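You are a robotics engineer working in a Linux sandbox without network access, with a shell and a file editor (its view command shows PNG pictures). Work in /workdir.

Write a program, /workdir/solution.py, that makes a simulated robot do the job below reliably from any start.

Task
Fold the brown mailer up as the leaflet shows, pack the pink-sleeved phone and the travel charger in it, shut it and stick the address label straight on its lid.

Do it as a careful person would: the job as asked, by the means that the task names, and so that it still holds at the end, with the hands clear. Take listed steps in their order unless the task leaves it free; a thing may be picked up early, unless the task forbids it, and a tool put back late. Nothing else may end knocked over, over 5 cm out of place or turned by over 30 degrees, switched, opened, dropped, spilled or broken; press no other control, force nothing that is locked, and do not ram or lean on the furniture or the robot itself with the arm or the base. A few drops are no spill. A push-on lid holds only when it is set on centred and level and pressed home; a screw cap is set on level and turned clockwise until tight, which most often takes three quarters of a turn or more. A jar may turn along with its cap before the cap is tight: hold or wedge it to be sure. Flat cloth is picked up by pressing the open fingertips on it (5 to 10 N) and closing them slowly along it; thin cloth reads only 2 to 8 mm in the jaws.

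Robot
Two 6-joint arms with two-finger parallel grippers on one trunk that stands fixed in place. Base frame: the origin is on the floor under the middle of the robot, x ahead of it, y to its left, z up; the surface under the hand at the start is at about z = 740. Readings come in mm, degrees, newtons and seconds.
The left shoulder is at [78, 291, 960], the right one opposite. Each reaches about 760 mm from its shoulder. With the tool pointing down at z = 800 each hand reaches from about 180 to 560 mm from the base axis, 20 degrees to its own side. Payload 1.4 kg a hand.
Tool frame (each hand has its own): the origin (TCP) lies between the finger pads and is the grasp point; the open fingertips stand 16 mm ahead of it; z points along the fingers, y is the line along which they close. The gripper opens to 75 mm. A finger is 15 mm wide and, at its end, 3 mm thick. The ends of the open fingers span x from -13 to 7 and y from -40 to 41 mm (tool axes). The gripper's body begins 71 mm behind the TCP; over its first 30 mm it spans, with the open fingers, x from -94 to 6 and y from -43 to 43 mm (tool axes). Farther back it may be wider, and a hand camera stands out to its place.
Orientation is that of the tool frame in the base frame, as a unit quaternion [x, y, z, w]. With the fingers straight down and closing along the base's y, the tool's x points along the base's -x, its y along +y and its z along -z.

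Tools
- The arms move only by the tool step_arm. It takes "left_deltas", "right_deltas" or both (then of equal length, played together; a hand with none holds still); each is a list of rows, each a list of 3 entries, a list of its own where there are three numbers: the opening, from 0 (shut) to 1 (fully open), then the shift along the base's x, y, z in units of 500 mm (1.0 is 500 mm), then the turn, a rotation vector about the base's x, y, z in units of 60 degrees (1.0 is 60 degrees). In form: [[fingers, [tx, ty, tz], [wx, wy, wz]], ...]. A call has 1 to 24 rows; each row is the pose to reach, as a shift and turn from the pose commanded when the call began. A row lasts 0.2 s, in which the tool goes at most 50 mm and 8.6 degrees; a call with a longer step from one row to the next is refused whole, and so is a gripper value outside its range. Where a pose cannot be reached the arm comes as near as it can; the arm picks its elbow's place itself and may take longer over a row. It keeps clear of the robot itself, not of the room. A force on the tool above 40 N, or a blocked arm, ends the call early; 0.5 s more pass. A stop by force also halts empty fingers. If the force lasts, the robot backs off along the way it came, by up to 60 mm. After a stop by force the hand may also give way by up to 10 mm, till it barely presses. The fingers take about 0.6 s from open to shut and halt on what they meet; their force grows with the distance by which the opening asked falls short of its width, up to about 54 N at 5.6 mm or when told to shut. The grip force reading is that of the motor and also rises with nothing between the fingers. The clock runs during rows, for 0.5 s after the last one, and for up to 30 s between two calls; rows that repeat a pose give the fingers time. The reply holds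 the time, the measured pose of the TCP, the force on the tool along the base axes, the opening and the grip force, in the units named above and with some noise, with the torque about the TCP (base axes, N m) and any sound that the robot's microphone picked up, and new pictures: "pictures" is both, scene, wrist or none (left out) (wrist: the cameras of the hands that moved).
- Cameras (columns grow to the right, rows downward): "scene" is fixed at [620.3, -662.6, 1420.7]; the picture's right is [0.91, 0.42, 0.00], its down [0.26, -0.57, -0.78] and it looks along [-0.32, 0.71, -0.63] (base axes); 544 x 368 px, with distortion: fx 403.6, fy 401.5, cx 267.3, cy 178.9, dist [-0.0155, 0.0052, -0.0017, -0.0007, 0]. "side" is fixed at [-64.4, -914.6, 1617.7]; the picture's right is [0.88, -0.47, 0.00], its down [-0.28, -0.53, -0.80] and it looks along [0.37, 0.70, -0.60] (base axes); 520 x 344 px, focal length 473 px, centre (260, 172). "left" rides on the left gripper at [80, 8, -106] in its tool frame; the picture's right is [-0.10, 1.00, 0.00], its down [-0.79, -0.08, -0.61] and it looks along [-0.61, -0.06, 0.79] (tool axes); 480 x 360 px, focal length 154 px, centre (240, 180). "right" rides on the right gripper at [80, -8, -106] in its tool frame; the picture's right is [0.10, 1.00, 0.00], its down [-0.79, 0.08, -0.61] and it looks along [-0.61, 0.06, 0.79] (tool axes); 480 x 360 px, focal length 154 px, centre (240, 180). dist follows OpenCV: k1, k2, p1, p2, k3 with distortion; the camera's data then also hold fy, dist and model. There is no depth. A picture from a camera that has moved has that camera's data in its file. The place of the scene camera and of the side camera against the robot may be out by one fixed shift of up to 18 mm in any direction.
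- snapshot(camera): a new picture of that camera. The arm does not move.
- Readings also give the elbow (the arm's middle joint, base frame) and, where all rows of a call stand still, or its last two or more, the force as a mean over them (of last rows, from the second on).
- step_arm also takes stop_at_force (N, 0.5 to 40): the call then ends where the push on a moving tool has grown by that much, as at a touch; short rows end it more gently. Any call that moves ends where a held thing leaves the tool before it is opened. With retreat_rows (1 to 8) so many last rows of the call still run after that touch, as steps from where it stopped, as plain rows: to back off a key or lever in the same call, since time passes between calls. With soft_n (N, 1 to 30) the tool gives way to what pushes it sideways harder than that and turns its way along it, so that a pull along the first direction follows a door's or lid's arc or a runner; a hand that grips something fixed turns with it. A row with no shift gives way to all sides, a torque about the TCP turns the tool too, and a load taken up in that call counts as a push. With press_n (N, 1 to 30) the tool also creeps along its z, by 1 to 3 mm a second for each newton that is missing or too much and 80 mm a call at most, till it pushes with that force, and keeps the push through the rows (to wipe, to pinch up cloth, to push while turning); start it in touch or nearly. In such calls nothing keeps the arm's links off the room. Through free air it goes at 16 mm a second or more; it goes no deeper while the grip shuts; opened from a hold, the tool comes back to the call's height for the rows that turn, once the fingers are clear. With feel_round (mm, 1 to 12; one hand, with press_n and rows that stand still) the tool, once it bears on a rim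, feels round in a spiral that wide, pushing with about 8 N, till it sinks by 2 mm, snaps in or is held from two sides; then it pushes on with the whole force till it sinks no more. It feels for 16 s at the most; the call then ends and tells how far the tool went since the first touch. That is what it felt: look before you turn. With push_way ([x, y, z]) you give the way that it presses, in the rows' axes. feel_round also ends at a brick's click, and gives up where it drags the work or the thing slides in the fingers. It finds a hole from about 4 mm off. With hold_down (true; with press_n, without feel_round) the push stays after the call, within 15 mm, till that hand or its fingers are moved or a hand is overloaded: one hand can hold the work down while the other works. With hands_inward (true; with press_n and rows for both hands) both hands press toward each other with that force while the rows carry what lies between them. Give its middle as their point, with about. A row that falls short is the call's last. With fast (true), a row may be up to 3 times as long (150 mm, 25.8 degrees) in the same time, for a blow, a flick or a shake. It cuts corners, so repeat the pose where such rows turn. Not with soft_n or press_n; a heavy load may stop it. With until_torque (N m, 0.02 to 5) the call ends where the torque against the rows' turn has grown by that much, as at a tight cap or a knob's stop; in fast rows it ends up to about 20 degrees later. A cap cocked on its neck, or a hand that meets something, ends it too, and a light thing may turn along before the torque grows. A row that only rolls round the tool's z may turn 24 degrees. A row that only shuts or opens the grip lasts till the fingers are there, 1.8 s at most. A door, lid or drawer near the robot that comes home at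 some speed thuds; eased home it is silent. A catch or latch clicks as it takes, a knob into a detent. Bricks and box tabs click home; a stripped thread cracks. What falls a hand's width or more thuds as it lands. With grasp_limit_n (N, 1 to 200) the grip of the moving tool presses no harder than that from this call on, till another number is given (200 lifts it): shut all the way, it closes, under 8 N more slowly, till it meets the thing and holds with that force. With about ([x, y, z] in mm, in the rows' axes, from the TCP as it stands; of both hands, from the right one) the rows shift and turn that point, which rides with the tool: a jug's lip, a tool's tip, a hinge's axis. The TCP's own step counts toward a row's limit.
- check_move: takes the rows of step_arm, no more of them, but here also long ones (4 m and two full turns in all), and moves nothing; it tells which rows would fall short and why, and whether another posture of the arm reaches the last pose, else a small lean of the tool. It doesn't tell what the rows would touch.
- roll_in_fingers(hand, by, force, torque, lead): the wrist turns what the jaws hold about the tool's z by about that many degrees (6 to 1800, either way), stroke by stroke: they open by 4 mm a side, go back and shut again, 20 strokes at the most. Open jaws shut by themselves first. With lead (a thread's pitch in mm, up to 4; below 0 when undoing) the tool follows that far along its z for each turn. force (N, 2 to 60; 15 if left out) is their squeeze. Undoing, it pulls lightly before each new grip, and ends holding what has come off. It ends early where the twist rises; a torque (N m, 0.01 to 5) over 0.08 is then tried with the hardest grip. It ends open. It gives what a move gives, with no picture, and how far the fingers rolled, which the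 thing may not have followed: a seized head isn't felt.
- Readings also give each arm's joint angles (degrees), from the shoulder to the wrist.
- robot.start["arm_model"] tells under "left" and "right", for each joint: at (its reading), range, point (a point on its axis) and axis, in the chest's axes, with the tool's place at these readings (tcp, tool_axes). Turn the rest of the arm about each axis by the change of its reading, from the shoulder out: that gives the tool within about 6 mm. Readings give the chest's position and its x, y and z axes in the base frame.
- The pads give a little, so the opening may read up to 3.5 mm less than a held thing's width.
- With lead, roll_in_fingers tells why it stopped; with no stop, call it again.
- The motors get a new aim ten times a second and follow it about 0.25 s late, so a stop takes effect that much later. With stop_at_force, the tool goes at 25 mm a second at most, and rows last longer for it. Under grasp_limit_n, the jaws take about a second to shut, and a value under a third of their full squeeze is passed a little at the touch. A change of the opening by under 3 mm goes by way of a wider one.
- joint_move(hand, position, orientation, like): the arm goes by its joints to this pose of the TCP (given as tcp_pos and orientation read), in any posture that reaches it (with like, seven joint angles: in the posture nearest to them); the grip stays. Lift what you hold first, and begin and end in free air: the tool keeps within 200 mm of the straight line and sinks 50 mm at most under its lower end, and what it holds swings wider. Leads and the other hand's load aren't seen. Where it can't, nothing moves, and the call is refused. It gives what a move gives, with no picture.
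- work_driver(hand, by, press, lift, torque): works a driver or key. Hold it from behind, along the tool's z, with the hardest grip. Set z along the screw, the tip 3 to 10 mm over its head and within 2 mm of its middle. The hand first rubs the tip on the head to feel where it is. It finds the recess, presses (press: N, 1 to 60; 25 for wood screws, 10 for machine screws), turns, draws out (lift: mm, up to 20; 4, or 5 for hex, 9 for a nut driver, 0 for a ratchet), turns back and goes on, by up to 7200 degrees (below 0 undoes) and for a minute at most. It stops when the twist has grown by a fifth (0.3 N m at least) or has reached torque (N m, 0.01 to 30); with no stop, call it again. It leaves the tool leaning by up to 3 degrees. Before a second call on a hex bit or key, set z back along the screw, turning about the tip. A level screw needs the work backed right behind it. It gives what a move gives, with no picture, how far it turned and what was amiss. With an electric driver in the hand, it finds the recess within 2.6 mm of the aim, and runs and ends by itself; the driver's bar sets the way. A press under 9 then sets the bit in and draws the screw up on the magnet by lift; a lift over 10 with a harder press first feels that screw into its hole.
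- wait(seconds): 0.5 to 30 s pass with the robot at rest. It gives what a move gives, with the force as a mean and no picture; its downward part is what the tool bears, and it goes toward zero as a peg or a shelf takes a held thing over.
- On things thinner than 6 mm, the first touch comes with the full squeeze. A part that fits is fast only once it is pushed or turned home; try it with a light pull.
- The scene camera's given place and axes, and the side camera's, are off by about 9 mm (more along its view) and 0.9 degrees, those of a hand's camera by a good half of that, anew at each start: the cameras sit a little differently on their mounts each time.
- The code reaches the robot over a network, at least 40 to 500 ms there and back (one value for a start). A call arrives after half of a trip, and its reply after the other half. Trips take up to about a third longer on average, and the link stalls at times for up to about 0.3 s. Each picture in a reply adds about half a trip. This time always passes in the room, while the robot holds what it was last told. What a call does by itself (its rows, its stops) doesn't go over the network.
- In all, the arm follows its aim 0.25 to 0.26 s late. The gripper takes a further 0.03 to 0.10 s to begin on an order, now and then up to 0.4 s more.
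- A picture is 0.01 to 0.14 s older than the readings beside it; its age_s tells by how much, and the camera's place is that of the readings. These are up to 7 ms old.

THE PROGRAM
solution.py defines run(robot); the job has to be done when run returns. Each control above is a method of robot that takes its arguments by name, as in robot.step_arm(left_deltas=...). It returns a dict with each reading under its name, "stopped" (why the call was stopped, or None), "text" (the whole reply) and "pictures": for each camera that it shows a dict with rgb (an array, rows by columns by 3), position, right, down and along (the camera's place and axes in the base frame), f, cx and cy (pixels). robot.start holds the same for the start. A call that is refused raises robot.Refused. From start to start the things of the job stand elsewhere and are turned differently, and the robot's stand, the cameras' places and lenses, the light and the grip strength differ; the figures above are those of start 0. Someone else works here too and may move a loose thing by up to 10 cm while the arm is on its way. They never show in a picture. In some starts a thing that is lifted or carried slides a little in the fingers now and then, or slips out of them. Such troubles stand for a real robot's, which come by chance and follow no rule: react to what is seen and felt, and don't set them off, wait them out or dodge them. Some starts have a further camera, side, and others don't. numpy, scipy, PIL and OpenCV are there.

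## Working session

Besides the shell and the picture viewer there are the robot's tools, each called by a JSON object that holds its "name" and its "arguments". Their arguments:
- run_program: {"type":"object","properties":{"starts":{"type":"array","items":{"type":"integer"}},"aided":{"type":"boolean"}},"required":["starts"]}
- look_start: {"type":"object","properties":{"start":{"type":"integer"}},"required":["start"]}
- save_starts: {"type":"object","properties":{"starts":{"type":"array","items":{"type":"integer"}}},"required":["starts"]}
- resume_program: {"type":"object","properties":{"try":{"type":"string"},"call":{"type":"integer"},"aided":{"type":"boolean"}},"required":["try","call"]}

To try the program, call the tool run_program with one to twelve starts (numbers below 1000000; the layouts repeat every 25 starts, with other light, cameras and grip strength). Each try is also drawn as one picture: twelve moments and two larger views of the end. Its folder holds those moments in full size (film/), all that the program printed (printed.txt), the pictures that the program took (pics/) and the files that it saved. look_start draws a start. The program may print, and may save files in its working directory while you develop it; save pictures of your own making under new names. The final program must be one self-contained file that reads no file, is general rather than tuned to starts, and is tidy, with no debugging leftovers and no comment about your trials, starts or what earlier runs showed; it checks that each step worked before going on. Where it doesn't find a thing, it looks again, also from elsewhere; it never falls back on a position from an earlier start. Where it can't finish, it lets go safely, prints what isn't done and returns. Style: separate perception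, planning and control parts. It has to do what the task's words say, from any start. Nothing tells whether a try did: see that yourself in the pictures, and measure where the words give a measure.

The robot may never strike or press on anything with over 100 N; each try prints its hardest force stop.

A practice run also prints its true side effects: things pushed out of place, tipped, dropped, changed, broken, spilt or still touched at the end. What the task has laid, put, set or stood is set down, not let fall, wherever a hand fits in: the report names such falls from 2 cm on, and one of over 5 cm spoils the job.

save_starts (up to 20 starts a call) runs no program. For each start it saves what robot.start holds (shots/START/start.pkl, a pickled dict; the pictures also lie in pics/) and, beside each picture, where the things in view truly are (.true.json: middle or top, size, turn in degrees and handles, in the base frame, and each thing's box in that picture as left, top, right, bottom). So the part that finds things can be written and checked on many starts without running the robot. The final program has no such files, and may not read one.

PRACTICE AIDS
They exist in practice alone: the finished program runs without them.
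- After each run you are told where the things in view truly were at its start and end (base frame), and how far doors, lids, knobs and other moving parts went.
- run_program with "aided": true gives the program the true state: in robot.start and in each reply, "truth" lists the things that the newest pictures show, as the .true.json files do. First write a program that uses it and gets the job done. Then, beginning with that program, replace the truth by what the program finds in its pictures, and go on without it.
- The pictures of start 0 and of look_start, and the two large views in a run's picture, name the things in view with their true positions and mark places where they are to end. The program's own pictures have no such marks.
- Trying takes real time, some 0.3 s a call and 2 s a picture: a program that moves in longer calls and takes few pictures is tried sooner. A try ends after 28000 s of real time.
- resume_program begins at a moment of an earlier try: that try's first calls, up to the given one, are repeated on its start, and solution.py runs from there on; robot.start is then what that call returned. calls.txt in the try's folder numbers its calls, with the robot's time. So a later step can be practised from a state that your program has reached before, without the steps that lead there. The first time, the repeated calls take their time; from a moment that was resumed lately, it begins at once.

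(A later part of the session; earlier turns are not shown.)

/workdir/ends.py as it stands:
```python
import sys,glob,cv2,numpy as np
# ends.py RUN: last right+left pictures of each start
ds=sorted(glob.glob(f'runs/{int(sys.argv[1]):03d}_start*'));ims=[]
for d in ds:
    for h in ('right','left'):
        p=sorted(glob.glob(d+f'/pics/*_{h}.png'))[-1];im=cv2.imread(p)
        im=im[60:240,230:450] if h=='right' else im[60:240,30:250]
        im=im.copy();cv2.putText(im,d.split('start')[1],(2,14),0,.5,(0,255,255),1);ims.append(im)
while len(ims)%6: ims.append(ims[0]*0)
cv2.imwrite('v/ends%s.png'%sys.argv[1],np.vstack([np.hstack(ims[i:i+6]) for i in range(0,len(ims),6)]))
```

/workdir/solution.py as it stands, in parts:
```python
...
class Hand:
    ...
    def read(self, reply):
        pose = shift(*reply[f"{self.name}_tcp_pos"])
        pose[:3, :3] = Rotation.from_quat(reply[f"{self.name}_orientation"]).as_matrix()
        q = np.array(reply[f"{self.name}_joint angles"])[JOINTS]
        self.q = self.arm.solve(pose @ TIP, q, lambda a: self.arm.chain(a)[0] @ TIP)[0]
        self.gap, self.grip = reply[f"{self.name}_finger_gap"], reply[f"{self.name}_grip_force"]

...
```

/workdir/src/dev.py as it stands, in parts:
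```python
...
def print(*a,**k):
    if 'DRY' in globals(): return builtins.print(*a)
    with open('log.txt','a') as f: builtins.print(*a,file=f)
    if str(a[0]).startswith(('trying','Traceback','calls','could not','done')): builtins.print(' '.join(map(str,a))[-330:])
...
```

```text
truly, at the end (base frame, mm): brown mailer middle [389.0, 22.0, 741.0], turned -88.0 degrees; pink-sleeved phone middle [386.0, 25.0, 751.0], turned -88.0 degrees; brown mailer inside top [393.0, 22.0, 743.0], turned -88.0 degrees; travel charger middle [387.0, 25.0, 769.0], turned 92.0 degrees; address label middle [393.0, 1.0, 799.0], turned -88.0 degrees; brown mailer right wall top middle [393.0, -73.0, 800.0], turned to 85.0 degrees (shut 90.0, open 0.0); brown mailer left wall top middle [385.0, 117.0, 800.0], turned to 84.2 degrees (shut 90.0, open 0.0); brown mailer right front ear middle [361.0, -74.0, 770.0], turned to 89.5 degrees (shut 90.0, open 0.0); brown mailer right outer wall middle [393.0, -77.0, 771.0], turned to 89.5 degrees (shut 90.0, open 0.0); brown mailer left outer wall middle [385.0, 120.0, 771.0], turned to 89.5 degrees (shut 90.0, open 0.0); brown mailer left front ear middle [353.0, 116.0, 770.0], turned to 89.5 degrees (shut 90.0, open 0.0); brown mailer right inner wall middle [392.0, -69.0, 772.0], turned to 94.2 degrees (shut 90.0, open 0.0); brown mailer right lid wing middle [392.0, -65.0, 776.0], turned to 91.2 degrees (shut 90.0, open 0.0); brown mailer left lid wing middle [386.0, 109.0, 776.0], turned to 89.8 degrees (shut 90.0, open 0.0); brown mailer left inner wall middle [386.0, 113.0, 772.0], turned to 95.1 degrees (shut 90.0, open 0.0); brown mailer left back ear middle [416.0, 118.0, 769.0], turned to 89.5 degrees (shut 90.0, open 0.0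)
truly, parts that move: brown mailer right front ear turns from 90 (shut) to 0 (open) degrees: -0 at the start, -54.3 to 172 on the way, 89.5 at the end; brown mailer front wall turns from 90 (shut) to 0 (open) degrees: 0 at the start, 0 to 153.8 on the way, 89 at the end; brown mailer right outer wall turns from 90 (shut) to 0 (open) degrees: -0 at the start, -3.4 to 90.4 on the way, 89.5 at the end; brown mailer right wall top turns from 90 (shut) to 0 (open) degrees: 0 at the start, 0 to 97.9 on the way, 85 at the end; brown mailer right inner wall turns from 90 (shut) to 0 (open) degrees: 0 at the start, 0 to 101.1 on the way, 94.2 at the end; brown mailer left front ear turns from 90 (shut) to 0 (open) degrees: -0 at the start, -54.2 to 172 on the way, 89.5 at the end; brown mailer left inner wall turns from 90 (shut) to 0 (open) degrees: 0 at the start, 0 to 111.2 on the way, 95.1 at the end; brown mailer left wall top turns from 90 (shut) to 0 (open) degrees: 0 at the start, 0 to 98 on the way, 84.2 at the end
The mailer is folded, packed, shut and labelled.

start 147: the program ran to its end; ended at 1518 s after 630 calls; force stops 0; side effects: none; picture: runs/095_start147/film.png
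truly, at the start (base frame, mm): brown mailer middle [411.0, -37.0, 741.0], turned 62.0 degrees; pink-sleeved phone middle [293.0, 322.0, 748.0], turned -48.0 degrees; brown mailer inside top [407.0, -35.0, 743.0], turned 62.0 degrees; travel charger middle [438.0, 276.0, 749.0], turned 151.0 degrees; address label middle [275.0, -352.0, 815.0], turned -103.0 degrees; brown mailer right lid wing middle [312.0, 139.0, 741.0], turned to 0.0 degrees (shut 90.0, open 0.0); brown mailer left back ear middle [280.0, -102.0, 741.0], turned to 0.0 degrees (shut 90.0, open 0.0); brown mailer right back ear middle [394.0, 108.0, 741.0], turned to 0.0 degrees (shut 90.0, open 0.0); brown mailer lid middle [262.0, 44.0, 741.0], turned to -0.0 degrees (shut 90.0, open 0.0); brown mailer tuck flap middle [191.0, 82.0, 741.0], turned to -0.0 degrees (shut 90.0, open 0.0); brown mailer left lid wing middle [209.0, -51.0, 741.0], turned to 0.0 degrees (shut 90.0, open 0.0); brown mailer left wall top middle [335.0, -178.0, 741.0], turned to 0.0 degrees (shut 90.0, open 0.0); brown mailer left outer wall middle [350.0, -149.0, 741.0], turned to -0.0 degrees (shut 90.0, open 0.0); brown mailer left inner wall middle [320.0, -206.0, 741.0], turned to 0.0 degrees (shut 90.0, open 0.0); brown mailer back wall middle [335.0, 4.0, 741.0], turned to -0.0 degrees (shut 90.0, open 0.0); brown mailer right outer wall middle [471.0, 75.0, 741.0], turned to -0.0 degrees (shut 90.0, open 0.0)
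truly, at the end (base frame, mm): brown mailer middle [403.0, 20.0, 741.0], turned -90.0 degrees; pink-sleeved phone middle [405.0, 19.0, 751.0], turned -90.0 degrees; brown mailer inside top [407.0, 20.0, 743.0], turned -90.0 degrees; travel charger middle [405.0, 19.0, 769.0], turned 90.0 degrees; address label middle [400.0, -3.0, 799.0], turned -90.0 degrees; brown mailer left wall top middle [403.0, 115.0, 800.0], turned to 83.6 degrees (shut 90.0, open 0.0); brown mailer right wall top middle [404.0, -76.0, 800.0], turned to 84.7 degrees (shut 90.0, open 0.0); brown mailer left front ear middle [371.0, 115.0, 770.0], turned to 89.5 degrees (shut 90.0, open 0.0); brown mailer left outer wall middle [403.0, 118.0, 771.0], turned to 89.6 degrees (shut 90.0, open 0.0); brown mailer right front ear middle [372.0, -76.0, 770.0], turned to 89.5 degrees (shut 90.0, open 0.0); brown mailer right outer wall middle [404.0, -79.0, 771.0], turned to 89.5 degrees (shut 90.0, open 0.0); brown mailer left inner wall middle [403.0, 111.0, 772.0], turned to 95.7 degrees (shut 90.0, open 0.0); brown mailer left lid wing middle [403.0, 106.0, 776.0], turned to 92.6 degrees (shut 90.0, open 0.0); brown mailer right inner wall middle [404.0, -72.0, 772.0], turned to 94.6 degrees (shut 90.0, open 0.0); brown mailer right lid wing middle [404.0, -66.0, 776.0], turned to 92.5 degrees (shut 90.0, open 0.0); brown mailer left back ear middle [434.0, 115.0, 769.0], turned to 89.5 degrees (shut 90.0, open 0.0)
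truly, parts that move: brown mailer right lid wing turns from 90 (shut) to 0 (open) degrees: 0 at the start, -1.1 to 172 on the way, 92.5 at the end; brown mailer left back ear turns from 90 (shut) to 0 (open) degrees: 0 at the start, -28.7 to 172 on the way, 89.5 at the end; brown mailer right back ear turns from 90 (shut) to 0 (open) degrees: 0 at the start, -29.7 to 172 on the way, 89.5 at the end; brown mailer lid turns from 90 (shut) to 0 (open) degrees: -0 at the start, -0.6 to 91.4 on the way, 91.1 at the end; brown mailer tuck flap turns from 90 (shut) to 0 (open) degrees: -0 at the start, -1.5 to 117.5 on the way, 88.5 at the end; brown mailer left lid wing turns from 90 (shut) to 0 (open) degrees: 0 at the start, -0.1 to 172 on the way, 92.6 at the end; brown mailer left wall top turns from 90 (shut) to 0 (open) degrees: 0 at the start, 0 to 97.6 on the way, 83.6 at the end; brown mailer left outer wall turns from 90 (shut) to 0 (open) degrees: -0 at the start, -0.2 to 90.6 on the way, 89.6 at the end
The mailer is folded, packed, shut and labelled.
```

```bash
cd /workdir; head -5 runs/094_start132/calls.txt | cut -c1-250; grep -n -i "short\|meet\|reach\|stop" runs/094_start132/calls.txt | cut -c1-300 | head
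```

```text
1 1.4 s step_arm
2 2.5 s wait
3 2.6 s snapshot
4 3.8 s joint_move
5 4.7 s step_arm
```

```bash
cd /workdir; python3 ends.py 95; python3 - <<'E'
import numpy as np,glob,cv2
d={126:((403,20,-62),(410,-2,-62)),128:((408,19,-88),(411,1,-89)),130:((420,22,-65),(428,1,-65)),133:((415,17,-90),(417,-3,-90)),135:((407,27,-65),(411,6,-65)),136:((400,20,-88),(402,-1,-88)),138:((412,24,-64),(425,6,-64)),140:((412,27,-88),(415,4,-89)),142:((390,16,-90),(391,-3,-89)),143:((393,20,-88),(395,3,-88)),145:((389,22,-88),(393,1,-88)),147:((403,20,-90),(400,-3,-90))}
for s,(b,l) in d.items():
    a=np.radians(b[2]);x=np.subtract(l,b)
    print(s,'u %.1f v %.1f turn %d'%(x[0]*np.cos(a)+x[1]*np.sin(a),-x[0]*np.sin(a)+x[1]*np.cos(a),x[2]))
ims=[]
for s,k in ((128,-9),(130,-10),(135,-10),(138,-10),(143,-9)):
    ps=sorted(glob.glob(f'/workdir/runs/095_start{s}/pics/*_left.png'))
    print(s,ps[k]);ims.append(cv2.imread(ps[k])[:240,110:370])
cv2.imwrite('/workdir/v/packed95.png',np.hstack(ims))
E
ls runs/095_start130/pics | grep png | tail -50 | tr '\n' ' '; awk 'NF>4' runs/095_start130/calls.txt | head
```

```text
126 u 22.7 v -4.1 turn 0
128 u 18.1 v 2.4 turn -1
130 u 22.4 v -1.6 turn 0
133 u 20.0 v 2.0 turn 0
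135 u 20.7 v -5.2 turn 0
136 u 21.1 v 1.3 turn 0
138 u 21.9 v 3.8 turn 0
140 u 23.1 v 2.2 turn -1
142 u 19.0 v 1.0 turn 1
143 u 17.1 v 1.4 turn 0
145 u 21.1 v 3.3 turn 0
147 u 23.0 v -3.0 turn 0
128 /workdir/runs/095_start128/pics/475_left.png
130 /workdir/runs/095_start130/pics/514_left.png
135 /workdir/runs/095_start135/pics/449_left.png
138 /workdir/runs/095_start138/pics/455_left.png
143 /workdir/runs/095_start143/pics/463_left.png
254_right.png 311_left.png 312_right.png 321_left.png 322_right.png 334_left.png 335_right.png 347_left.png 348_right.png 360_left.png 361_right.png 373_left.png 374_right.png 383_left.png 384_right.png 414_left.png 415_right.png 449_left.png 450_right.png 467_left.png 468_right.png 471_left.png 485_right.png 490_left.png 493_left.png 494_right.png 497_left.png 509_right.png 514_left.png 517_left.png 518_right.png 525_left.png 526_right.png 541_left.png 542_right.png 557_left.png 558_right.png 584_left.png 585_right.png 588_right.png 596_left.png 597_right.png 600_right.png 611_right.png 624_left.png 625_right.png 626_left.png 627_right.png 643_left.png 644_right.png 
```

View /workdir/v/ends95.png

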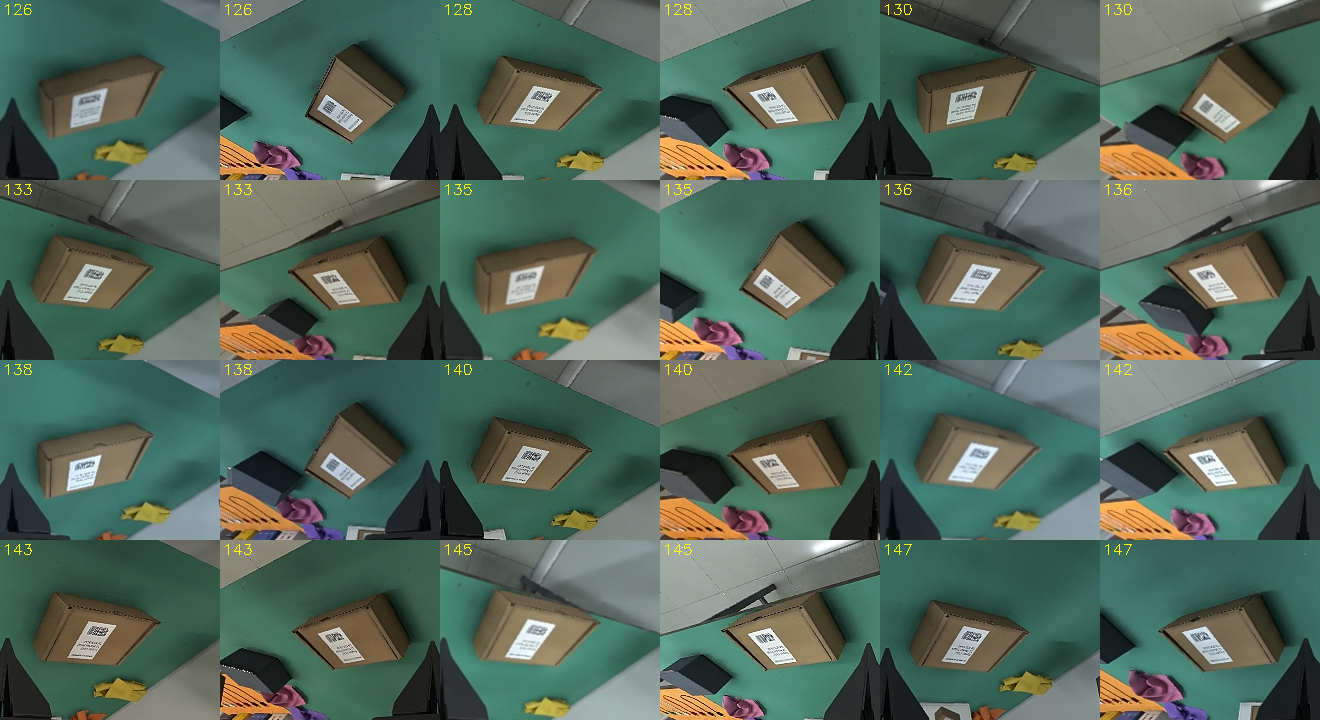

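View /workdir/v/packed95.png

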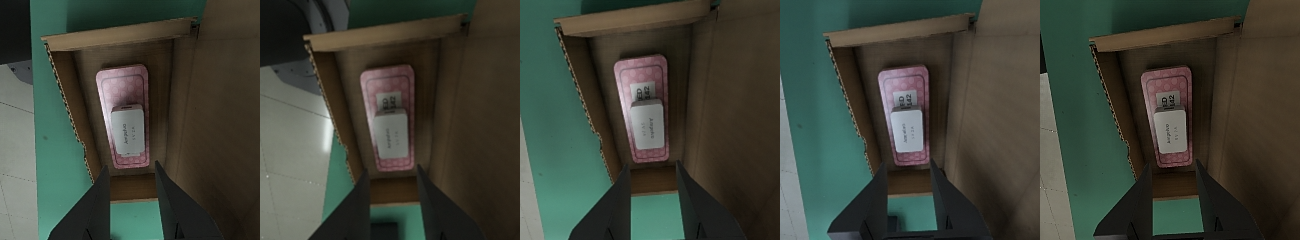

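```bash
cd /workdir && cmp solution.py sol_094.py && cmp solution.py runs/095_start147/solution.py; sed -n 1,225p solution.py
```

```text
"""Fold a roll-end mailer, pack a phone and a charger in it, shut it and label it.

Parts: geometry, models of the things, perception, arm control, planning, the job's steps.
Units are mm and degrees. Poses are 4x4 matrices. The mailer's own frame has its origin on the
table under the middle of the base, u toward its right side wall, v toward the lid, z up.
"""
import re
from collections import namedtuple
from contextlib import contextmanager, suppress
from itertools import chain

import cv2
import numpy as np
from scipy.optimize import least_squares
from scipy.spatial.transform import Rotation

# ============================================================================ geometry

TABLE_Z = 740.0
STAND_FRONT = 175.0         # the robot's own stand reaches this far ahead
HANDS = ("left", "right")
SIDE_HAND = {-1: "left", 1: "right"}


def sind(a):
    return np.sin(np.radians(a))


def cosd(a):
    return np.cos(np.radians(a))


def wrap(angle, period=360.0):
    return (angle + period / 2) % period - period / 2


def unit(v):
    v = np.asarray(v, float)
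    return v / np.maximum(np.linalg.norm(v, axis=-1, keepdims=True), 1e-12)


def turn(vector):
    """Pose that turns by a rotation vector."""
    pose = np.eye(4)
    pose[:3, :3] = cv2.Rodrigues(np.radians(np.asarray(vector, float)))[0]
    return pose


def turn_of(pose):
    return np.degrees(cv2.Rodrigues(np.ascontiguousarray(pose[:3, :3]))[0][:, 0])


def rx(a):
    return turn((a, 0, 0))


def ry(a):
    return turn((0, a, 0))


def rz(a):
    return turn((0, 0, a))


def shift(x, y, z):
    pose = np.eye(4)
    pose[:3, 3] = x, y, z
    return pose


def inv(pose):
    out = np.eye(4)
    out[:3, :3] = pose[:3, :3].T
    out[:3, 3] = -pose[:3, :3].T @ pose[:3, 3]
    return out


def apply(pose, points):
    return np.asarray(points, float) @ pose[:3, :3].T + pose[:3, 3]


def on_table(x, y, yaw):
    return shift(x, y, TABLE_Z) @ rz(yaw)


def rectangle(length, width, x=0.0, y=0.0):
    return np.array([(-1, -1, 0), (1, -1, 0), (1, 1, 0), (-1, 1, 0)]) * (length / 2, width / 2, 0) + (x, y, 0)


def nudge(error, about):
    """Pose change made of a shift error[:3] and a turn error[3:] about a point."""
    return shift(*(about + error[:3])) @ turn(error[3:]) @ shift(*-about)


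# ============================================================================ models of the things

CARD = 3.0
HALF_U, HALF_V = 98.2, 56.5
WALL, WALL_TOP, INNER = 58.1, 6.8, 56.5
EAR_U, WING_U = 94.8, 87.0
LID, TUCK = 109.6, 53.0
LID_TOP = 61.5              # height of the shut mailer
LABEL_U = 20.0              # the leaflet shows the label this far right of the lid's middle


class Panel:
    """One panel. In its frame x runs along its crease, y away from it, z out of its inner face."""

    def __init__(self, parent, origin, direction, outline, holes=()):
        self.parent = parent
        self.mount = shift(*origin, 0) @ rz(direction)
        outline = np.array(outline, float)
        if cv2.contourArea(outline.astype(np.float32), True) < 0:
            outline = outline[::-1]
        self.outline = np.c_[outline, np.zeros(len(outline))]
        self.hull = cv2.convexHull(outline.astype(np.float32))[:, 0].astype(float)
        self.holes = [np.c_[h, np.zeros(len(h))] for h in holes]
        points, normals = [], []
        for ring in [self.outline] + self.holes:
            for a, b in zip(ring, np.roll(ring, -1, axis=0)):
                count = int(np.linalg.norm(b - a) / 5)
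                for k in range(count):
                    points.append(a + (b - a) * (k + 1) / (count + 1))
                    normals.append(unit((b[1] - a[1], a[0] - b[0], 0)))
        self.points, self.normals = np.array(points), np.array(normals)

    def covers(self, points):
        edges, rays = np.roll(self.hull, -1, axis=0) - self.hull, points[:, None, :2] - self.hull
        return (edges[:, 0] * rays[..., 1] > edges[:, 1] * rays[..., 0]).all(1)


def mirrored(half):
    return list(half) + [(-x, y) for x, y in half[::-1]]


def build_panels():
    ear = [(3, 0), (4, 49), (7, 52), (39, 52), (54, 28), (56, 0)]
    wing = [(3.5, 0), (8, 12), (17, 24), (31, 36), (50, 48), (86, 48), (103.5, 0)]
    inner = [(55, 0), (51, INNER), (41, INNER), (39, INNER + 2.5), (21, INNER + 2.5), (19, INNER)]
    notch = [(11, WALL), (9.5, WALL - 5.5), (5.5, WALL - 9.5), (0.1, WALL - 11)]
    tuck = [(82, 0), (82, 33), (79.3, 43), (72, 50.3), (62, TUCK)]
    slots = [[(u - 2.3, v - 12), (u - 2.3, v + 12), (u + 2.3, v + 12), (u + 2.3, v - 12)]
             for u in (-91.4, 91.4) for v in (-30, 30)]
    panels = {
        "base": Panel(None, (0, 0), 0, mirrored([(HALF_U, -HALF_V), (HALF_U, HALF_V)]), slots),
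        "front": Panel("base", (0, -HALF_V), 180, mirrored([(EAR_U, 0), (EAR_U, WALL)] + notch)),
        "back": Panel("base", (0, HALF_V), 0, mirrored([(EAR_U, 0), (EAR_U, WALL)])),
        "lid": Panel("back", (0, WALL), 0, mirrored([(WING_U, 0), (WING_U, LID)])),
        "tuck": Panel("lid", (0, LID), 0, mirrored(tuck)),
    }
    for side in (-1, 1):
        def flap(parent, along, reach, outline):
            return Panel(parent, (along * reach, 0), -90 * along, [(-along * x, y) for x, y in outline])
        panels["front_ear", side] = flap("front", -side, EAR_U, ear)
        panels["back_ear", side] = flap("back", side, EAR_U, ear)
        panels["wing", side] = flap("lid", side, WING_U, wing)
        panels["outer", side] = Panel("base", (side * HALF_U, 0), -90 * side, mirrored([(58, 0), (58, WALL)]))
        panels["top", side] = Panel(("outer", side), (0, WALL), 0, mirrored([(55, 0), (55, WALL_TOP)]))
        panels["inner", side] = Panel(("top", side), (0, WALL_TOP), 0, mirrored(inner))
    return panels


PANELS = build_panels()


class Mailer:
    """Where the mailer lies (x, y, yaw) and how far each crease is folded."""

    def __init__(self, place, folds=None):
        self.place = np.array(place, float)
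        self.folds = {name: 0.0 for name in PANELS if name != "base"}
        self.folds.update(folds or {})

    def copy(self, folds=None):
        return Mailer(self.place, {**self.folds, **(folds or {})})

    @property
    def pose(self):
        return on_table(*self.place)

    def frames(self, base=None):
        """Pose of each panel, with the mailer's own frame at `base`."""
        frames = {"base": (self.pose if base is None else base) @ shift(0, 0, CARD / 2)}
        for name, angle in self.folds.items():
            frames[name] = frames[PANELS[name].parent] @ PANELS[name].mount @ rx(angle)
        return frames

    def outlines(self, base=None):
        return [apply(frame, PANELS[name].outline) for name, frame in self.frames(base).items()]


FLAT_BLANK = Mailer((0, 0, 0)).outlines(np.eye(4))

Kind = namedtuple("Kind", "name size foot colour")
PHONE = Kind("phone", (132, 57, 17), 0, "pink")
CHARGER = Kind("charger", (56, 38, 19), 0, "white")
LABEL = Kind("label", (60, 80, 0), 75, "white")
LABEL_BEND = -13.0          # where along the label its free end bends up from the feeder
FEEDER_SIZE, FEEDER_BEHIND = (120, 118, 75), 43.0       # its middle lies this far behind the label's


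class Thing:
    """A box-shaped thing that lies level at (x, y, yaw), with its underside `foot` above the table."""

    def __init__(self, kind, place, foot=None):
        self.kind, self.place = kind, np.array(place, float)
        self.foot = kind.foot if foot is None else foot

    def copy(self):
        return Thing(self.kind, self.place, self.foot)

    @property
    def pose(self):
        return on_table(*self.place) @ shift(0, 0, self.foot)

    def frames(self):
        return {"body": self.pose}

    def outline(self, margin=0.0):
        return apply(self.pose, rectangle(self.kind.size[0] + 2 * margin, self.kind.size[1] + 2 * margin))


# ============================================================================ perception

MAT_TINT = np.array([-0.52, -0.16])     # log(R/G), log(B/G) once grey is neutral
```

```bash
cd /workdir && python3 - <<'E'
import ast,re,collections
s=open('solution.py').read();t=ast.parse(s)
words=collections.Counter(re.findall(r'[A-Za-z_]\w*',s))
for n in ast.walk(t):
    if isinstance(n,(ast.FunctionDef,ast.ClassDef)) and words[n.name]<2: print('unused def',n.name)
    if isinstance(n,ast.Attribute) and isinstance(n.ctx,ast.Store):
        if not any(isinstance(m,ast.Attribute) and m.attr==n.attr and isinstance(m.ctx,ast.Load) for m in ast.walk(t)): print('attr never read',n.attr,n.lineno)
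for n in t.body:
    if isinstance(n,ast.Assign):
        for m in ast.walk(n.targets[0]):
            if isinstance(m,ast.Name) and words[m.id]<2: print('unused const',m.id)
    if isinstance(n,(ast.Import,ast.ImportFrom)):
        for a in n.names:
            if words[(a.asname or a.name)]<2: print('unused import',a.name)
for f in ast.walk(t):
    if isinstance(f,ast.FunctionDef):
        st={m.id for m in ast.walk(f) if isinstance(m,ast.Name) and isinstance(m.ctx,ast.Store)}|{a.arg for a in f.args.args}
        ld={m.id for m in ast.walk(f) if isinstance(m,ast.Name) and isinstance(m.ctx,ast.Load)}
        u=st-ld-{'_','self'}
        if u: print('unused local',f.name,u)
E
grep -n -i "truth\|open(\|pickle\|debug\|todo\|\brun [0-9]\|start [0-9]\|layout\|trial" solution.py; grep -n "^# ===" solution.py
```

```text
unused def run
attr never read __doc__ 640
unused def __getitem__
unused local exposed {'normals', 'pixels'}
491:    return max((mailer.copy(folds) for folds in choices), key=lambda trial: sum(likeness(view, trial) for view in views))
17:# ============================================================================ geometry
95:# ============================================================================ models of the things
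223:# ============================================================================ perception
628:# ============================================================================ arm control
954:# ============================================================================ planning
1299:# ============================================================================ the bench
1497:# ============================================================================ the moves
2051:# ============================================================================ the job
```

{"name": "run_program", "arguments": {"starts": [149,1007,2012,3019,4022,5000,6011,7005,8016,9020,10004,11024]}}

```text
start 149: the program ran to its end; ended at 1158 s after 549 calls; force stops 0; side effects: none; picture: runs/096_start149/film.png
truly, at the start (base frame, mm): brown mailer middle [478.0, -124.0, 741.0], turned -32.0 degrees; pink-sleeved phone middle [321.0, 112.0, 748.0], turned 109.0 degrees; brown mailer inside top [480.0, -121.0, 743.0], turned -32.0 degrees; travel charger middle [489.0, 174.0, 749.0], turned 164.0 degrees; address label middle [308.0, -375.0, 815.0], turned -118.0 degrees; brown mailer left front ear middle [332.0, -132.0, 741.0], turned to -0.0 degrees (shut 90.0, open 0.0); brown mailer left inner wall middle [316.0, -22.0, 741.0], turned to 0.0 degrees (shut 90.0, open 0.0); brown mailer left wall top middle [343.0, -39.0, 741.0], turned to 0.0 degrees (shut 90.0, open 0.0); brown mailer front wall middle [433.0, -196.0, 741.0], turned to 0.0 degrees (shut 90.0, open 0.0); brown mailer left outer wall middle [370.0, -56.0, 741.0], turned to -0.0 degrees (shut 90.0, open 0.0); brown mailer left back ear middle [421.0, 11.0, 741.0], turned to 0.0 degrees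 (shut 90.0, open 0.0); label feeder middle [346.0, -395.0, 777.0], turned -118.0 degrees; brown mailer left lid wing middle [477.0, 78.0, 741.0], turned to 0.0 degrees (shut 90.0, open 0.0); brown mailer right front ear middle [535.0, -259.0, 741.0], turned to -0.0 degrees (shut 90.0, open 0.0); brown mailer back wall middle [523.0, -52.0, 741.0], turned to -0.0 degrees (shut 90.0, open 0.0); brown mailer right outer wall middle [586.0, -192.0, 741.0], turned to -0.0 degrees (shut 90.0, open 0.0)
truly, at the end (base frame, mm): brown mailer middle [409.0, 23.0, 741.0], turned -89.0 degrees; pink-sleeved phone middle [406.0, 20.0, 751.0], turned 91.0 degrees; brown mailer inside top [413.0, 23.0, 743.0], turned -89.0 degrees; travel charger middle [407.0, 25.0, 769.0], turned 91.0 degrees; address label middle [411.0, 3.0, 799.0], turned -89.0 degrees; brown mailer left wall top middle [407.0, 118.0, 800.0], turned to 83.3 degrees (shut 90.0, open 0.0); brown mailer right wall top middle [411.0, -72.0, 800.0], turned to 84.7 degrees (shut 90.0, open 0.0); brown mailer left front ear middle [375.0, 118.0, 770.0], turned to 89.5 degrees (shut 90.0, open 0.0); brown mailer right front ear middle [378.0, -73.0, 770.0], turned to 89.5 degrees (shut 90.0, open 0.0); brown mailer left outer wall middle [407.0, 122.0, 771.0], turned to 89.6 degrees (shut 90.0, open 0.0); brown mailer right outer wall middle [411.0, -75.0, 771.0], turned to 89.5 degrees (shut 90.0, open 0.0); brown mailer left inner wall middle [407.0, 114.0, 772.0], turned to 96.0 degrees (shut 90.0, open 0.0); brown mailer left lid wing middle [407.0, 110.0, 776.0], turned to 90.7 degrees (shut 90.0, open 0.0); brown mailer right inner wall middle [411.0, -68.0, 772.0], turned to 94.5 degrees (shut 90.0, open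 0.0); brown mailer right lid wing middle [411.0, -64.0, 776.0], turned to 91.1 degrees (shut 90.0, open 0.0); brown mailer left back ear middle [438.0, 119.0, 769.0], turned to 89.5 degrees (shut 90.0, open 0.0)
truly, parts that move: brown mailer left front ear turns from 90 (shut) to 0 (open) degrees: -0 at the start, -58.4 to 171.8 on the way, 89.5 at the end; brown mailer left inner wall turns from 90 (shut) to 0 (open) degrees: 0 at the start, 0 to 110.7 on the way, 96 at the end; brown mailer left wall top turns from 90 (shut) to 0 (open) degrees: 0 at the start, 0 to 95.4 on the way, 83.3 at the end; brown mailer front wall turns from 90 (shut) to 0 (open) degrees: 0 at the start, 0 to 155.1 on the way, 88.4 at the end; brown mailer left outer wall turns from 90 (shut) to 0 (open) degrees: -0 at the start, -0.2 to 90.5 on the way, 89.6 at the end; brown mailer left back ear turns from 90 (shut) to 0 (open) degrees: 0 at the start, -30.2 to 172 on the way, 89.5 at the end; brown mailer left lid wing turns from 90 (shut) to 0 (open) degrees: 0 at the start, 0 to 172 on the way, 90.7 at the end; brown mailer right front ear turns from 90 (shut) to 0 (open) degrees: -0 at the start, -58.4 to 172 on the way, 89.5 at the end
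The mailer is folded, packed, shut and labelled.

start 1007: the program ran to its end; ended at 1324 s after 623 calls; force stops 0; side effects: none; picture: runs/096_start1007/film.png
truly, at the start (base frame, mm): brown mailer middle [478.0, 49.0, 741.0], turned 179.0 degrees; pink-sleeved phone middle [341.0, 196.0, 748.0], turned 43.0 degrees; brown mailer inside top [478.0, 45.0, 743.0], turned 179.0 degrees; travel charger middle [361.0, 309.0, 749.0], turned -6.0 degrees; address label middle [249.0, -292.0, 815.0], turned -61.0 degrees; brown mailer right lid wing middle [367.0, -120.0, 741.0], turned to 0.0 degrees (shut 90.0, open 0.0); brown mailer right back ear middle [357.0, -34.0, 741.0], turned to 0.0 degrees (shut 90.0, open 0.0); label feeder middle [286.0, -271.0, 777.0], turned -61.0 degrees; brown mailer right wall top middle [318.0, 51.0, 741.0], turned to 0.0 degrees (shut 90.0, open 0.0); brown mailer right outer wall middle [350.0, 51.0, 741.0], turned to -0.0 degrees (shut 90.0, open 0.0); brown mailer right inner wall middle [286.0, 52.0, 741.0], turned to 0.0 degrees (shut 90.0, open 0.0); brown mailer lid middle [476.0, -120.0, 741.0], turned to -0.0 degrees (shut 90.0, open 0.0); brown mailer right front ear middle [359.0, 135.0, 741.0], turned to -0.0 degrees (shut 90.0, open 0.0); brown mailer back wall middle [477.0, -37.0, 741.0], turned to -0.0 degrees (shut 90.0, open 0.0); brown mailer tuck flap middle [475.0, -201.0, 741.0], turned to -0.0 degrees (shut 90.0, open 0.0); brown mailer front wall middle [479.0, 134.0, 741.0], turned to 0.0 degrees (shut 90.0, open 0.0)
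truly, at the end (base frame, mm): brown mailer middle [409.0, 24.0, 741.0], turned -63.0 degrees; pink-sleeved phone middle [407.0, 23.0, 751.0], turned 115.0 degrees; brown mailer inside top [413.0, 26.0, 743.0], turned -63.0 degrees; travel charger middle [410.0, 23.0, 769.0], turned -64.0 degrees; address label middle [419.0, 6.0, 799.0], turned -64.0 degrees; brown mailer left wall top middle [367.0, 109.0, 800.0], turned to 85.2 degrees (shut 90.0, open 0.0); label feeder middle [286.0, -271.0, 777.0], turned -61.0 degrees; brown mailer left back ear middle [394.0, 123.0, 769.0], turned to 89.5 degrees (shut 90.0, open 0.0); brown mailer left outer wall middle [365.0, 112.0, 771.0], turned to 89.5 degrees (shut 90.0, open 0.0); brown mailer right front ear middle [424.0, -75.0, 770.0], turned to 89.5 degrees (shut 90.0, open 0.0); brown mailer right wall top middle [452.0, -61.0, 800.0], turned to 84.7 degrees (shut 90.0, open 0.0); brown mailer left inner wall middle [368.0, 106.0, 772.0], turned to 94.1 degrees (shut 90.0, open 0.0); brown mailer left lid wing middle [371.0, 101.0, 776.0], turned to 91.4 degrees (shut 90.0, open 0.0); brown mailer left front ear middle [338.0, 95.0, 770.0], turned to 89.5 degrees (shut 90.0, open 0.0); brown mailer right outer wall middle [454.0, -64.0, 771.0], turned to 89.5 degrees (shut 90.0, open 0.0); brown mailer right lid wing middle [448.0, -53.0, 776.0], turned to 92.4 degrees (shut 90.0, open 0.0)
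truly, parts that move: brown mailer right lid wing turns from 90 (shut) to 0 (open) degrees: 0 at the start, -8.2 to 172 on the way, 92.4 at the end; brown mailer right back ear turns from 90 (shut) to 0 (open) degrees: 0 at the start, -43 to 171.9 on the way, 89.5 at the end; brown mailer right wall top turns from 90 (shut) to 0 (open) degrees: 0 at the start, 0 to 97.9 on the way, 84.7 at the end; brown mailer right outer wall turns from 90 (shut) to 0 (open) degrees: -0 at the start, -5.1 to 90.5 on the way, 89.5 at the end; brown mailer right inner wall turns from 90 (shut) to 0 (open) degrees: 0 at the start, 0 to 111.4 on the way, 94.6 at the end; brown mailer lid turns from 90 (shut) to 0 (open) degrees: -0 at the start, -3.1 to 92.7 on the way, 91.1 at the end; brown mailer right front ear turns from 90 (shut) to 0 (open) degrees: -0 at the start, -62.6 to 172 on the way, 89.5 at the end; brown mailer back wall turns from 90 (shut) to 0 (open) degrees: -0 at the start, -0 to 152.8 on the way, 91.3 at the end
trying again: the finger did not stay on the flap's edge
trying again: the finger did not stay on the flap's edge
The mailer is folded, packed, shut and labelled.

start 2012: the program ran to its end; ended at 1307 s after 674 calls; force stops 0; side effects: none; picture: runs/096_start2012/film.png
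truly, at the start (base frame, mm): brown mailer middle [508.0, -56.0, 741.0], turned 87.0 degrees; pink-sleeved phone middle [363.0, 241.0, 748.0], turned 168.0 degrees; brown mailer inside top [504.0, -56.0, 743.0], turned 87.0 degrees; travel charger middle [424.0, 139.0, 749.0], turned 139.0 degrees; address label middle [352.0, -476.0, 815.0], turned -102.0 degrees; brown mailer left lid wing middle [333.0, -156.0, 741.0], turned to 0.0 degrees (shut 90.0, open 0.0); brown mailer right lid wing middle [343.0, 60.0, 741.0], turned to 0.0 degrees (shut 90.0, open 0.0); brown mailer left back ear middle [419.0, -172.0, 741.0], turned to 0.0 degrees (shut 90.0, open 0.0); brown mailer right back ear middle [430.0, 68.0, 741.0], turned to 0.0 degrees (shut 90.0, open 0.0); brown mailer lid middle [339.0, -48.0, 741.0], turned to -0.0 degrees (shut 90.0, open 0.0); brown mailer left wall top middle [501.0, -216.0, 741.0], turned to 0.0 degrees (shut 90.0, open 0.0); brown mailer left outer wall middle [502.0, -183.0, 741.0], turned to -0.0 degrees (shut 90.0, open 0.0); brown mailer tuck flap middle [259.0, -44.0, 741.0], turned to -0.0 degrees (shut 90.0, open 0.0); brown mailer left inner wall middle [499.0, -247.0, 741.0], turned to 0.0 degrees (shut 90.0, open 0.0); brown mailer back wall middle [423.0, -52.0, 741.0], turned to -0.0 degrees (shut 90.0, open 0.0); brown mailer right wall top middle [516.0, 104.0, 741.0], turned to 0.0 degrees (shut 90.0, open 0.0)
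truly, at the end (base frame, mm): brown mailer middle [413.0, 19.0, 741.0], turned -88.0 degrees; travel charger middle [408.0, 23.0, 769.0], turned 92.0 degrees; address label middle [416.0, -4.0, 799.0], turned -88.0 degrees; brown mailer left wall top middle [409.0, 114.0, 800.0], turned to 82.9 degrees (shut 90.0, open 0.0); brown mailer right wall top middle [417.0, -77.0, 800.0], turned to 83.6 degrees (shut 90.0, open 0.0); brown mailer right front ear middle [384.0, -78.0, 770.0], turned to 89.5 degrees (shut 90.0, open 0.0); brown mailer left outer wall middle [409.0, 117.0, 771.0], turned to 89.6 degrees (shut 90.0, open 0.0); brown mailer left front ear middle [377.0, 112.0, 770.0], turned to 89.5 degrees (shut 90.0, open 0.0); brown mailer right outer wall middle [417.0, -80.0, 771.0], turned to 89.5 degrees (shut 90.0, open 0.0); brown mailer left inner wall middle [409.0, 110.0, 772.0], turned to 96.3 degrees (shut 90.0, open 0.0); brown mailer left lid wing middle [410.0, 105.0, 776.0], turned to 91.1 degrees (shut 90.0, open 0.0); brown mailer right inner wall middle [417.0, -73.0, 772.0], turned to 95.7 degrees (shut 90.0, open 0.0); brown mailer right lid wing middle [417.0, -68.0, 776.0], turned to 91.2 degrees (shut 90.0, open 0.0); brown mailer left back ear middle [440.0, 115.0, 769.0], turned to 89.5 degrees (shut 90.0, open 0.0); brown mailer lid middle [413.0, 19.0, 797.0], turned to 91.1 degrees (shut 90.0, open 0.0); brown mailer front wall middle [356.0, 16.0, 770.0], turned to 88.3 degrees (shut 90.0, open 0.0)
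truly, parts that move: brown mailer left lid wing turns from 90 (shut) to 0 (open) degrees: 0 at the start, -0.1 to 172 on the way, 91.1 at the end; brown mailer right lid wing turns from 90 (shut) to 0 (open) degrees: 0 at the start, -3.1 to 172 on the way, 91.2 at the end; brown mailer left back ear turns from 90 (shut) to 0 (open) degrees: 0 at the start, -33.7 to 172 on the way, 89.5 at the end; brown mailer right back ear turns from 90 (shut) to 0 (open) degrees: 0 at the start, -34.6 to 172 on the way, 89.5 at the end; brown mailer lid turns from 90 (shut) to 0 (open) degrees: -0 at the start, -1.1 to 93 on the way, 91.1 at the end; brown mailer left wall top turns from 90 (shut) to 0 (open) degrees: 0 at the start, 0 to 90.6 on the way, 82.9 at the end; brown mailer left outer wall turns from 90 (shut) to 0 (open) degrees: -0 at the start, -0.2 to 90.4 on the way, 89.6 at the end; brown mailer tuck flap turns from 90 (shut) to 0 (open) degrees: -0 at the start, -1.9 to 115.3 on the way, 88.5 at the end
trying again: the finger did not stay on the flap's edge
The mailer is folded, packed, shut and labelled.

start 3019: the program ran to its end; ended at 1108 s after 541 calls; force stops 0; side effects: none; picture: runs/096_start3019/film.png
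truly, at the start (base frame, mm): brown mailer middle [480.0, 66.0, 741.0], turned -152.0 degrees; pink-sleeved phone middle [331.0, 246.0, 748.0], turned 101.0 degrees; brown mailer inside top [482.0, 62.0, 743.0], turned -152.0 degrees; travel charger middle [452.0, 325.0, 749.0], turned 29.0 degrees; address label middle [294.0, -356.0, 815.0], turned -89.0 degrees; brown mailer right inner wall middle [310.0, -23.0, 741.0], turned to 0.0 degrees (shut 90.0, open 0.0); brown mailer right wall top middle [338.0, -9.0, 741.0], turned to 0.0 degrees (shut 90.0, open 0.0); brown mailer right back ear middle [413.0, -64.0, 741.0], turned to 0.0 degrees (shut 90.0, open 0.0); brown mailer right outer wall middle [367.0, 7.0, 741.0], turned to -0.0 degrees (shut 90.0, open 0.0); brown mailer right lid wing middle [463.0, -135.0, 741.0], turned to 0.0 degrees (shut 90.0, open 0.0); brown mailer right front ear middle [335.0, 85.0, 741.0], turned to -0.0 degrees (shut 90.0, open 0.0); brown mailer back wall middle [520.0, -10.0, 741.0], turned to -0.0 degrees (shut 90.0, open 0.0); brown mailer front wall middle [440.0, 141.0, 741.0], turned to 0.0 degrees (shut 90.0, open 0.0); brown mailer lid middle [559.0, -84.0, 741.0], turned to -0.0 degrees (shut 90.0, open 0.0); label feeder middle [337.0, -355.0, 777.0], turned -89.0 degrees; brown mailer tuck flap middle [596.0, -155.0, 741.0], turned to -0.0 degrees (shut 90.0, open 0.0)
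truly, at the end (base frame, mm): brown mailer middle [396.0, 22.0, 741.0], turned -88.0 degrees; pink-sleeved phone middle [395.0, 25.0, 751.0], turned 92.0 degrees; brown mailer inside top [400.0, 22.0, 743.0], turned -88.0 degrees; travel charger middle [394.0, 26.0, 769.0], turned -88.0 degrees; address label middle [391.0, 5.0, 799.0], turned -88.0 degrees; brown mailer left wall top middle [393.0, 117.0, 800.0], turned to 84.0 degrees (shut 90.0, open 0.0); brown mailer right wall top middle [400.0, -73.0, 800.0], turned to 84.5 degrees (shut 90.0, open 0.0); brown mailer left outer wall middle [393.0, 121.0, 771.0], turned to 89.5 degrees (shut 90.0, open 0.0); brown mailer right front ear middle [368.0, -74.0, 770.0], turned to 89.5 degrees (shut 90.0, open 0.0); brown mailer left front ear middle [361.0, 116.0, 770.0], turned to 89.5 degrees (shut 90.0, open 0.0); brown mailer right outer wall middle [400.0, -76.0, 771.0], turned to 89.5 degrees (shut 90.0, open 0.0); brown mailer left inner wall middle [393.0, 113.0, 772.0], turned to 95.2 degrees (shut 90.0, open 0.0); brown mailer left lid wing middle [394.0, 109.0, 776.0], turned to 89.9 degrees (shut 90.0, open 0.0); brown mailer right inner wall middle [399.0, -69.0, 772.0], turned to 94.8 degrees (shut 90.0, open 0.0); brown mailer right lid wing middle [400.0, -64.0, 776.0], turned to 91.2 degrees (shut 90.0, open 0.0); brown mailer left back ear middle [424.0, 118.0, 769.0], turned to 89.5 degrees (shut 90.0, open 0.0)
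truly, parts that move: brown mailer right inner wall turns from 90 (shut) to 0 (open) degrees: 0 at the start, 0 to 111 on the way, 94.8 at the end; brown mailer right wall top turns from 90 (shut) to 0 (open) degrees: 0 at the start, 0 to 98 on the way, 84.5 at the end; brown mailer right back ear turns from 90 (shut) to 0 (open) degrees: 0 at the start, -35.7 to 172 on the way, 89.5 at the end; brown mailer right outer wall turns from 90 (shut) to 0 (open) degrees: -0 at the start, -3.3 to 90.4 on the way, 89.5 at the end; brown mailer right lid wing turns from 90 (shut) to 0 (open) degrees: 0 at the start, -3.3 to 172 on the way, 91.2 at the end; brown mailer right front ear turns from 90 (shut) to 0 (open) degrees: -0 at the start, -57.4 to 172 on the way, 89.5 at the end; brown mailer back wall turns from 90 (shut) to 0 (open) degrees: -0 at the start, -0 to 150.9 on the way, 91.3 at the end; brown mailer front wall turns from 90 (shut) to 0 (open) degrees: 0 at the start, 0 to 154.9 on the way, 88.9 at the end
The mailer is folded, packed, shut and labelled.

start 4022: the program ran to its end; ended at 402 s after 370 calls; force stops 0; side effects: none; picture: runs/096_start4022/film.png
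truly, at the start (base frame, mm): brown mailer middle [411.0, -37.0, 741.0], turned 62.0 degrees; pink-sleeved phone middle [293.0, 322.0, 748.0], turned -48.0 degrees; brown mailer inside top [407.0, -35.0, 743.0], turned 62.0 degrees; travel charger middle [437.0, 276.0, 749.0], turned 151.0 degrees; address label middle [276.0, -352.0, 815.0], turned -103.0 degrees; brown mailer left back ear middle [280.0, -102.0, 741.0], turned to 0.0 degrees (shut 90.0, open 0.0); brown mailer left outer wall middle [350.0, -149.0, 741.0], turned to -0.0 degrees (shut 90.0, open 0.0); brown mailer right lid wing middle [312.0, 139.0, 741.0], turned to 0.0 degrees (shut 90.0, open 0.0); brown mailer left wall top middle [335.0, -178.0, 741.0], turned to 0.0 degrees (shut 90.0, open 0.0); brown mailer right back ear middle [394.0, 108.0, 741.0], turned to 0.0 degrees (shut 90.0, open 0.0); brown mailer back wall middle [335.0, 4.0, 741.0], turned to -0.0 degrees (shut 90.0, open 0.0); brown mailer left inner wall middle [320.0, -206.0, 741.0], turned to 0.0 degrees (shut 90.0, open 0.0); brown mailer left lid wing middle [209.0, -51.0, 741.0], turned to 0.0 degrees (shut 90.0, open 0.0); brown mailer left front ear middle [428.0, -182.0, 741.0], turned to -0.0 degrees (shut 90.0, open 0.0); brown mailer lid middle [262.0, 44.0, 741.0], turned to -0.0 degrees (shut 90.0, open 0.0); brown mailer front wall middle [486.0, -77.0, 741.0], turned to 0.0 degrees (shut 90.0, open 0.0)
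truly, at the end (base frame, mm): brown mailer middle [411.0, -37.0, 741.0], turned 62.0 degrees; pink-sleeved phone middle [293.0, 322.0, 748.0], turned -48.0 degrees; brown mailer inside top [407.0, -35.0, 743.0], turned 62.0 degrees; travel charger middle [437.0, 276.0, 749.0], turned 151.0 degrees; address label middle [276.0, -352.0, 815.0], turned -103.0 degrees; brown mailer right lid wing middle [312.0, 139.0, 741.0], turned to 0.0 degrees (shut 90.0, open 0.0); label feeder middle [318.0, -361.0, 777.0], turned -103.0 degrees; brown mailer left inner wall middle [320.0, -206.0, 741.0], turned to 0.0 degrees (shut 90.0, open 0.0); brown mailer right back ear middle [394.0, 108.0, 741.0], turned to 0.0 degrees (shut 90.0, open 0.0); brown mailer left wall top middle [335.0, -178.0, 741.0], turned to 0.0 degrees (shut 90.0, open 0.0); brown mailer left front ear middle [428.0, -182.0, 741.0], turned to -0.0 degrees (shut 90.0, open 0.0); brown mailer left outer wall middle [350.0, -149.0, 741.0], turned to -0.0 degrees (shut 90.0, open 0.0); brown mailer right wall top middle [487.0, 104.0, 741.0], turned to 0.0 degrees (shut 90.0, open 0.0); brown mailer right inner wall middle [502.0, 132.0, 741.0], turned to 0.0 degrees (shut 90.0, open 0.0); brown mailer right outer wall middle [471.0, 75.0, 741.0], turned to -0.0 degrees (shut 90.0, open 0.0); brown mailer lid middle [262.0, 44.0, 741.0], turned to -0.0 degrees (shut 90.0, open 0.0)
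truly, parts that move: brown mailer left back ear turns from 90 (shut) to 0 (open) degrees: 0 at the start, 0 to 0 on the way, 0 at the end; brown mailer left outer wall turns from 90 (shut) to 0 (open) degrees: -0 at the start, -0 to -0 on the way, -0 at the end; brown mailer right lid wing turns from 90 (shut) to 0 (open) degrees: 0 at the start, 0 to 0 on the way, 0 at the end; brown mailer left wall top turns from 90 (shut) to 0 (open) degrees: 0 at the start, 0 to 0 on the way, 0 at the end; brown mailer right back ear turns from 90 (shut) to 0 (open) degrees: 0 at the start, 0 to 0 on the way, 0 at the end; brown mailer back wall turns from 90 (shut) to 0 (open) degrees: -0 at the start, -0 to -0 on the way, -0 at the end; brown mailer left inner wall turns from 90 (shut) to 0 (open) degrees: 0 at the start, 0 to 0 on the way, 0 at the end; brown mailer left lid wing turns from 90 (shut) to 0 (open) degrees: 0 at the start, 0 to 0 on the way, 0 at the end
trying again: the left hand does not reach the phone
trying again: the left hand does not reach the phone
trying again: the left hand does not reach the phone
trying again: the left hand does not reach the phone
trying again: the left hand does not reach the phone
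trying again: the left hand does not reach the phone
trying again: the left hand does not reach the phone
trying again: the left hand does not reach the phone
trying again: the left hand does not reach the phone
trying again: the left hand does not reach the phone
could not fold up the front wall: the mailer does not follow the hands
trying again: the left hand does not reach the phone
trying again: the left hand does not reach the phone
trying again: the left hand does not reach the phone
trying again: the left hand does not reach the phone
trying again: the left hand does not reach the phone
trying again: the left hand does not reach the phone
trying again: the left hand does not reach the phone
trying again: the left hand does not reach the phone
trying again: the left hand does not reach the phone
trying again: the left hand does not reach the phone
could not fold up the front wall: the mailer does not follow the hands
Not done: fold up the front wall; fold up the back wall; fold in the ears; fold the side walls; pack the phone and the charger; fold the lid's wings; shut the lid; lay the label on the lid; press the label down.

start 5000: the program ran to its end; ended at 1300 s after 604 calls; force stops 0; side effects: none; picture: runs/096_start5000/film.png
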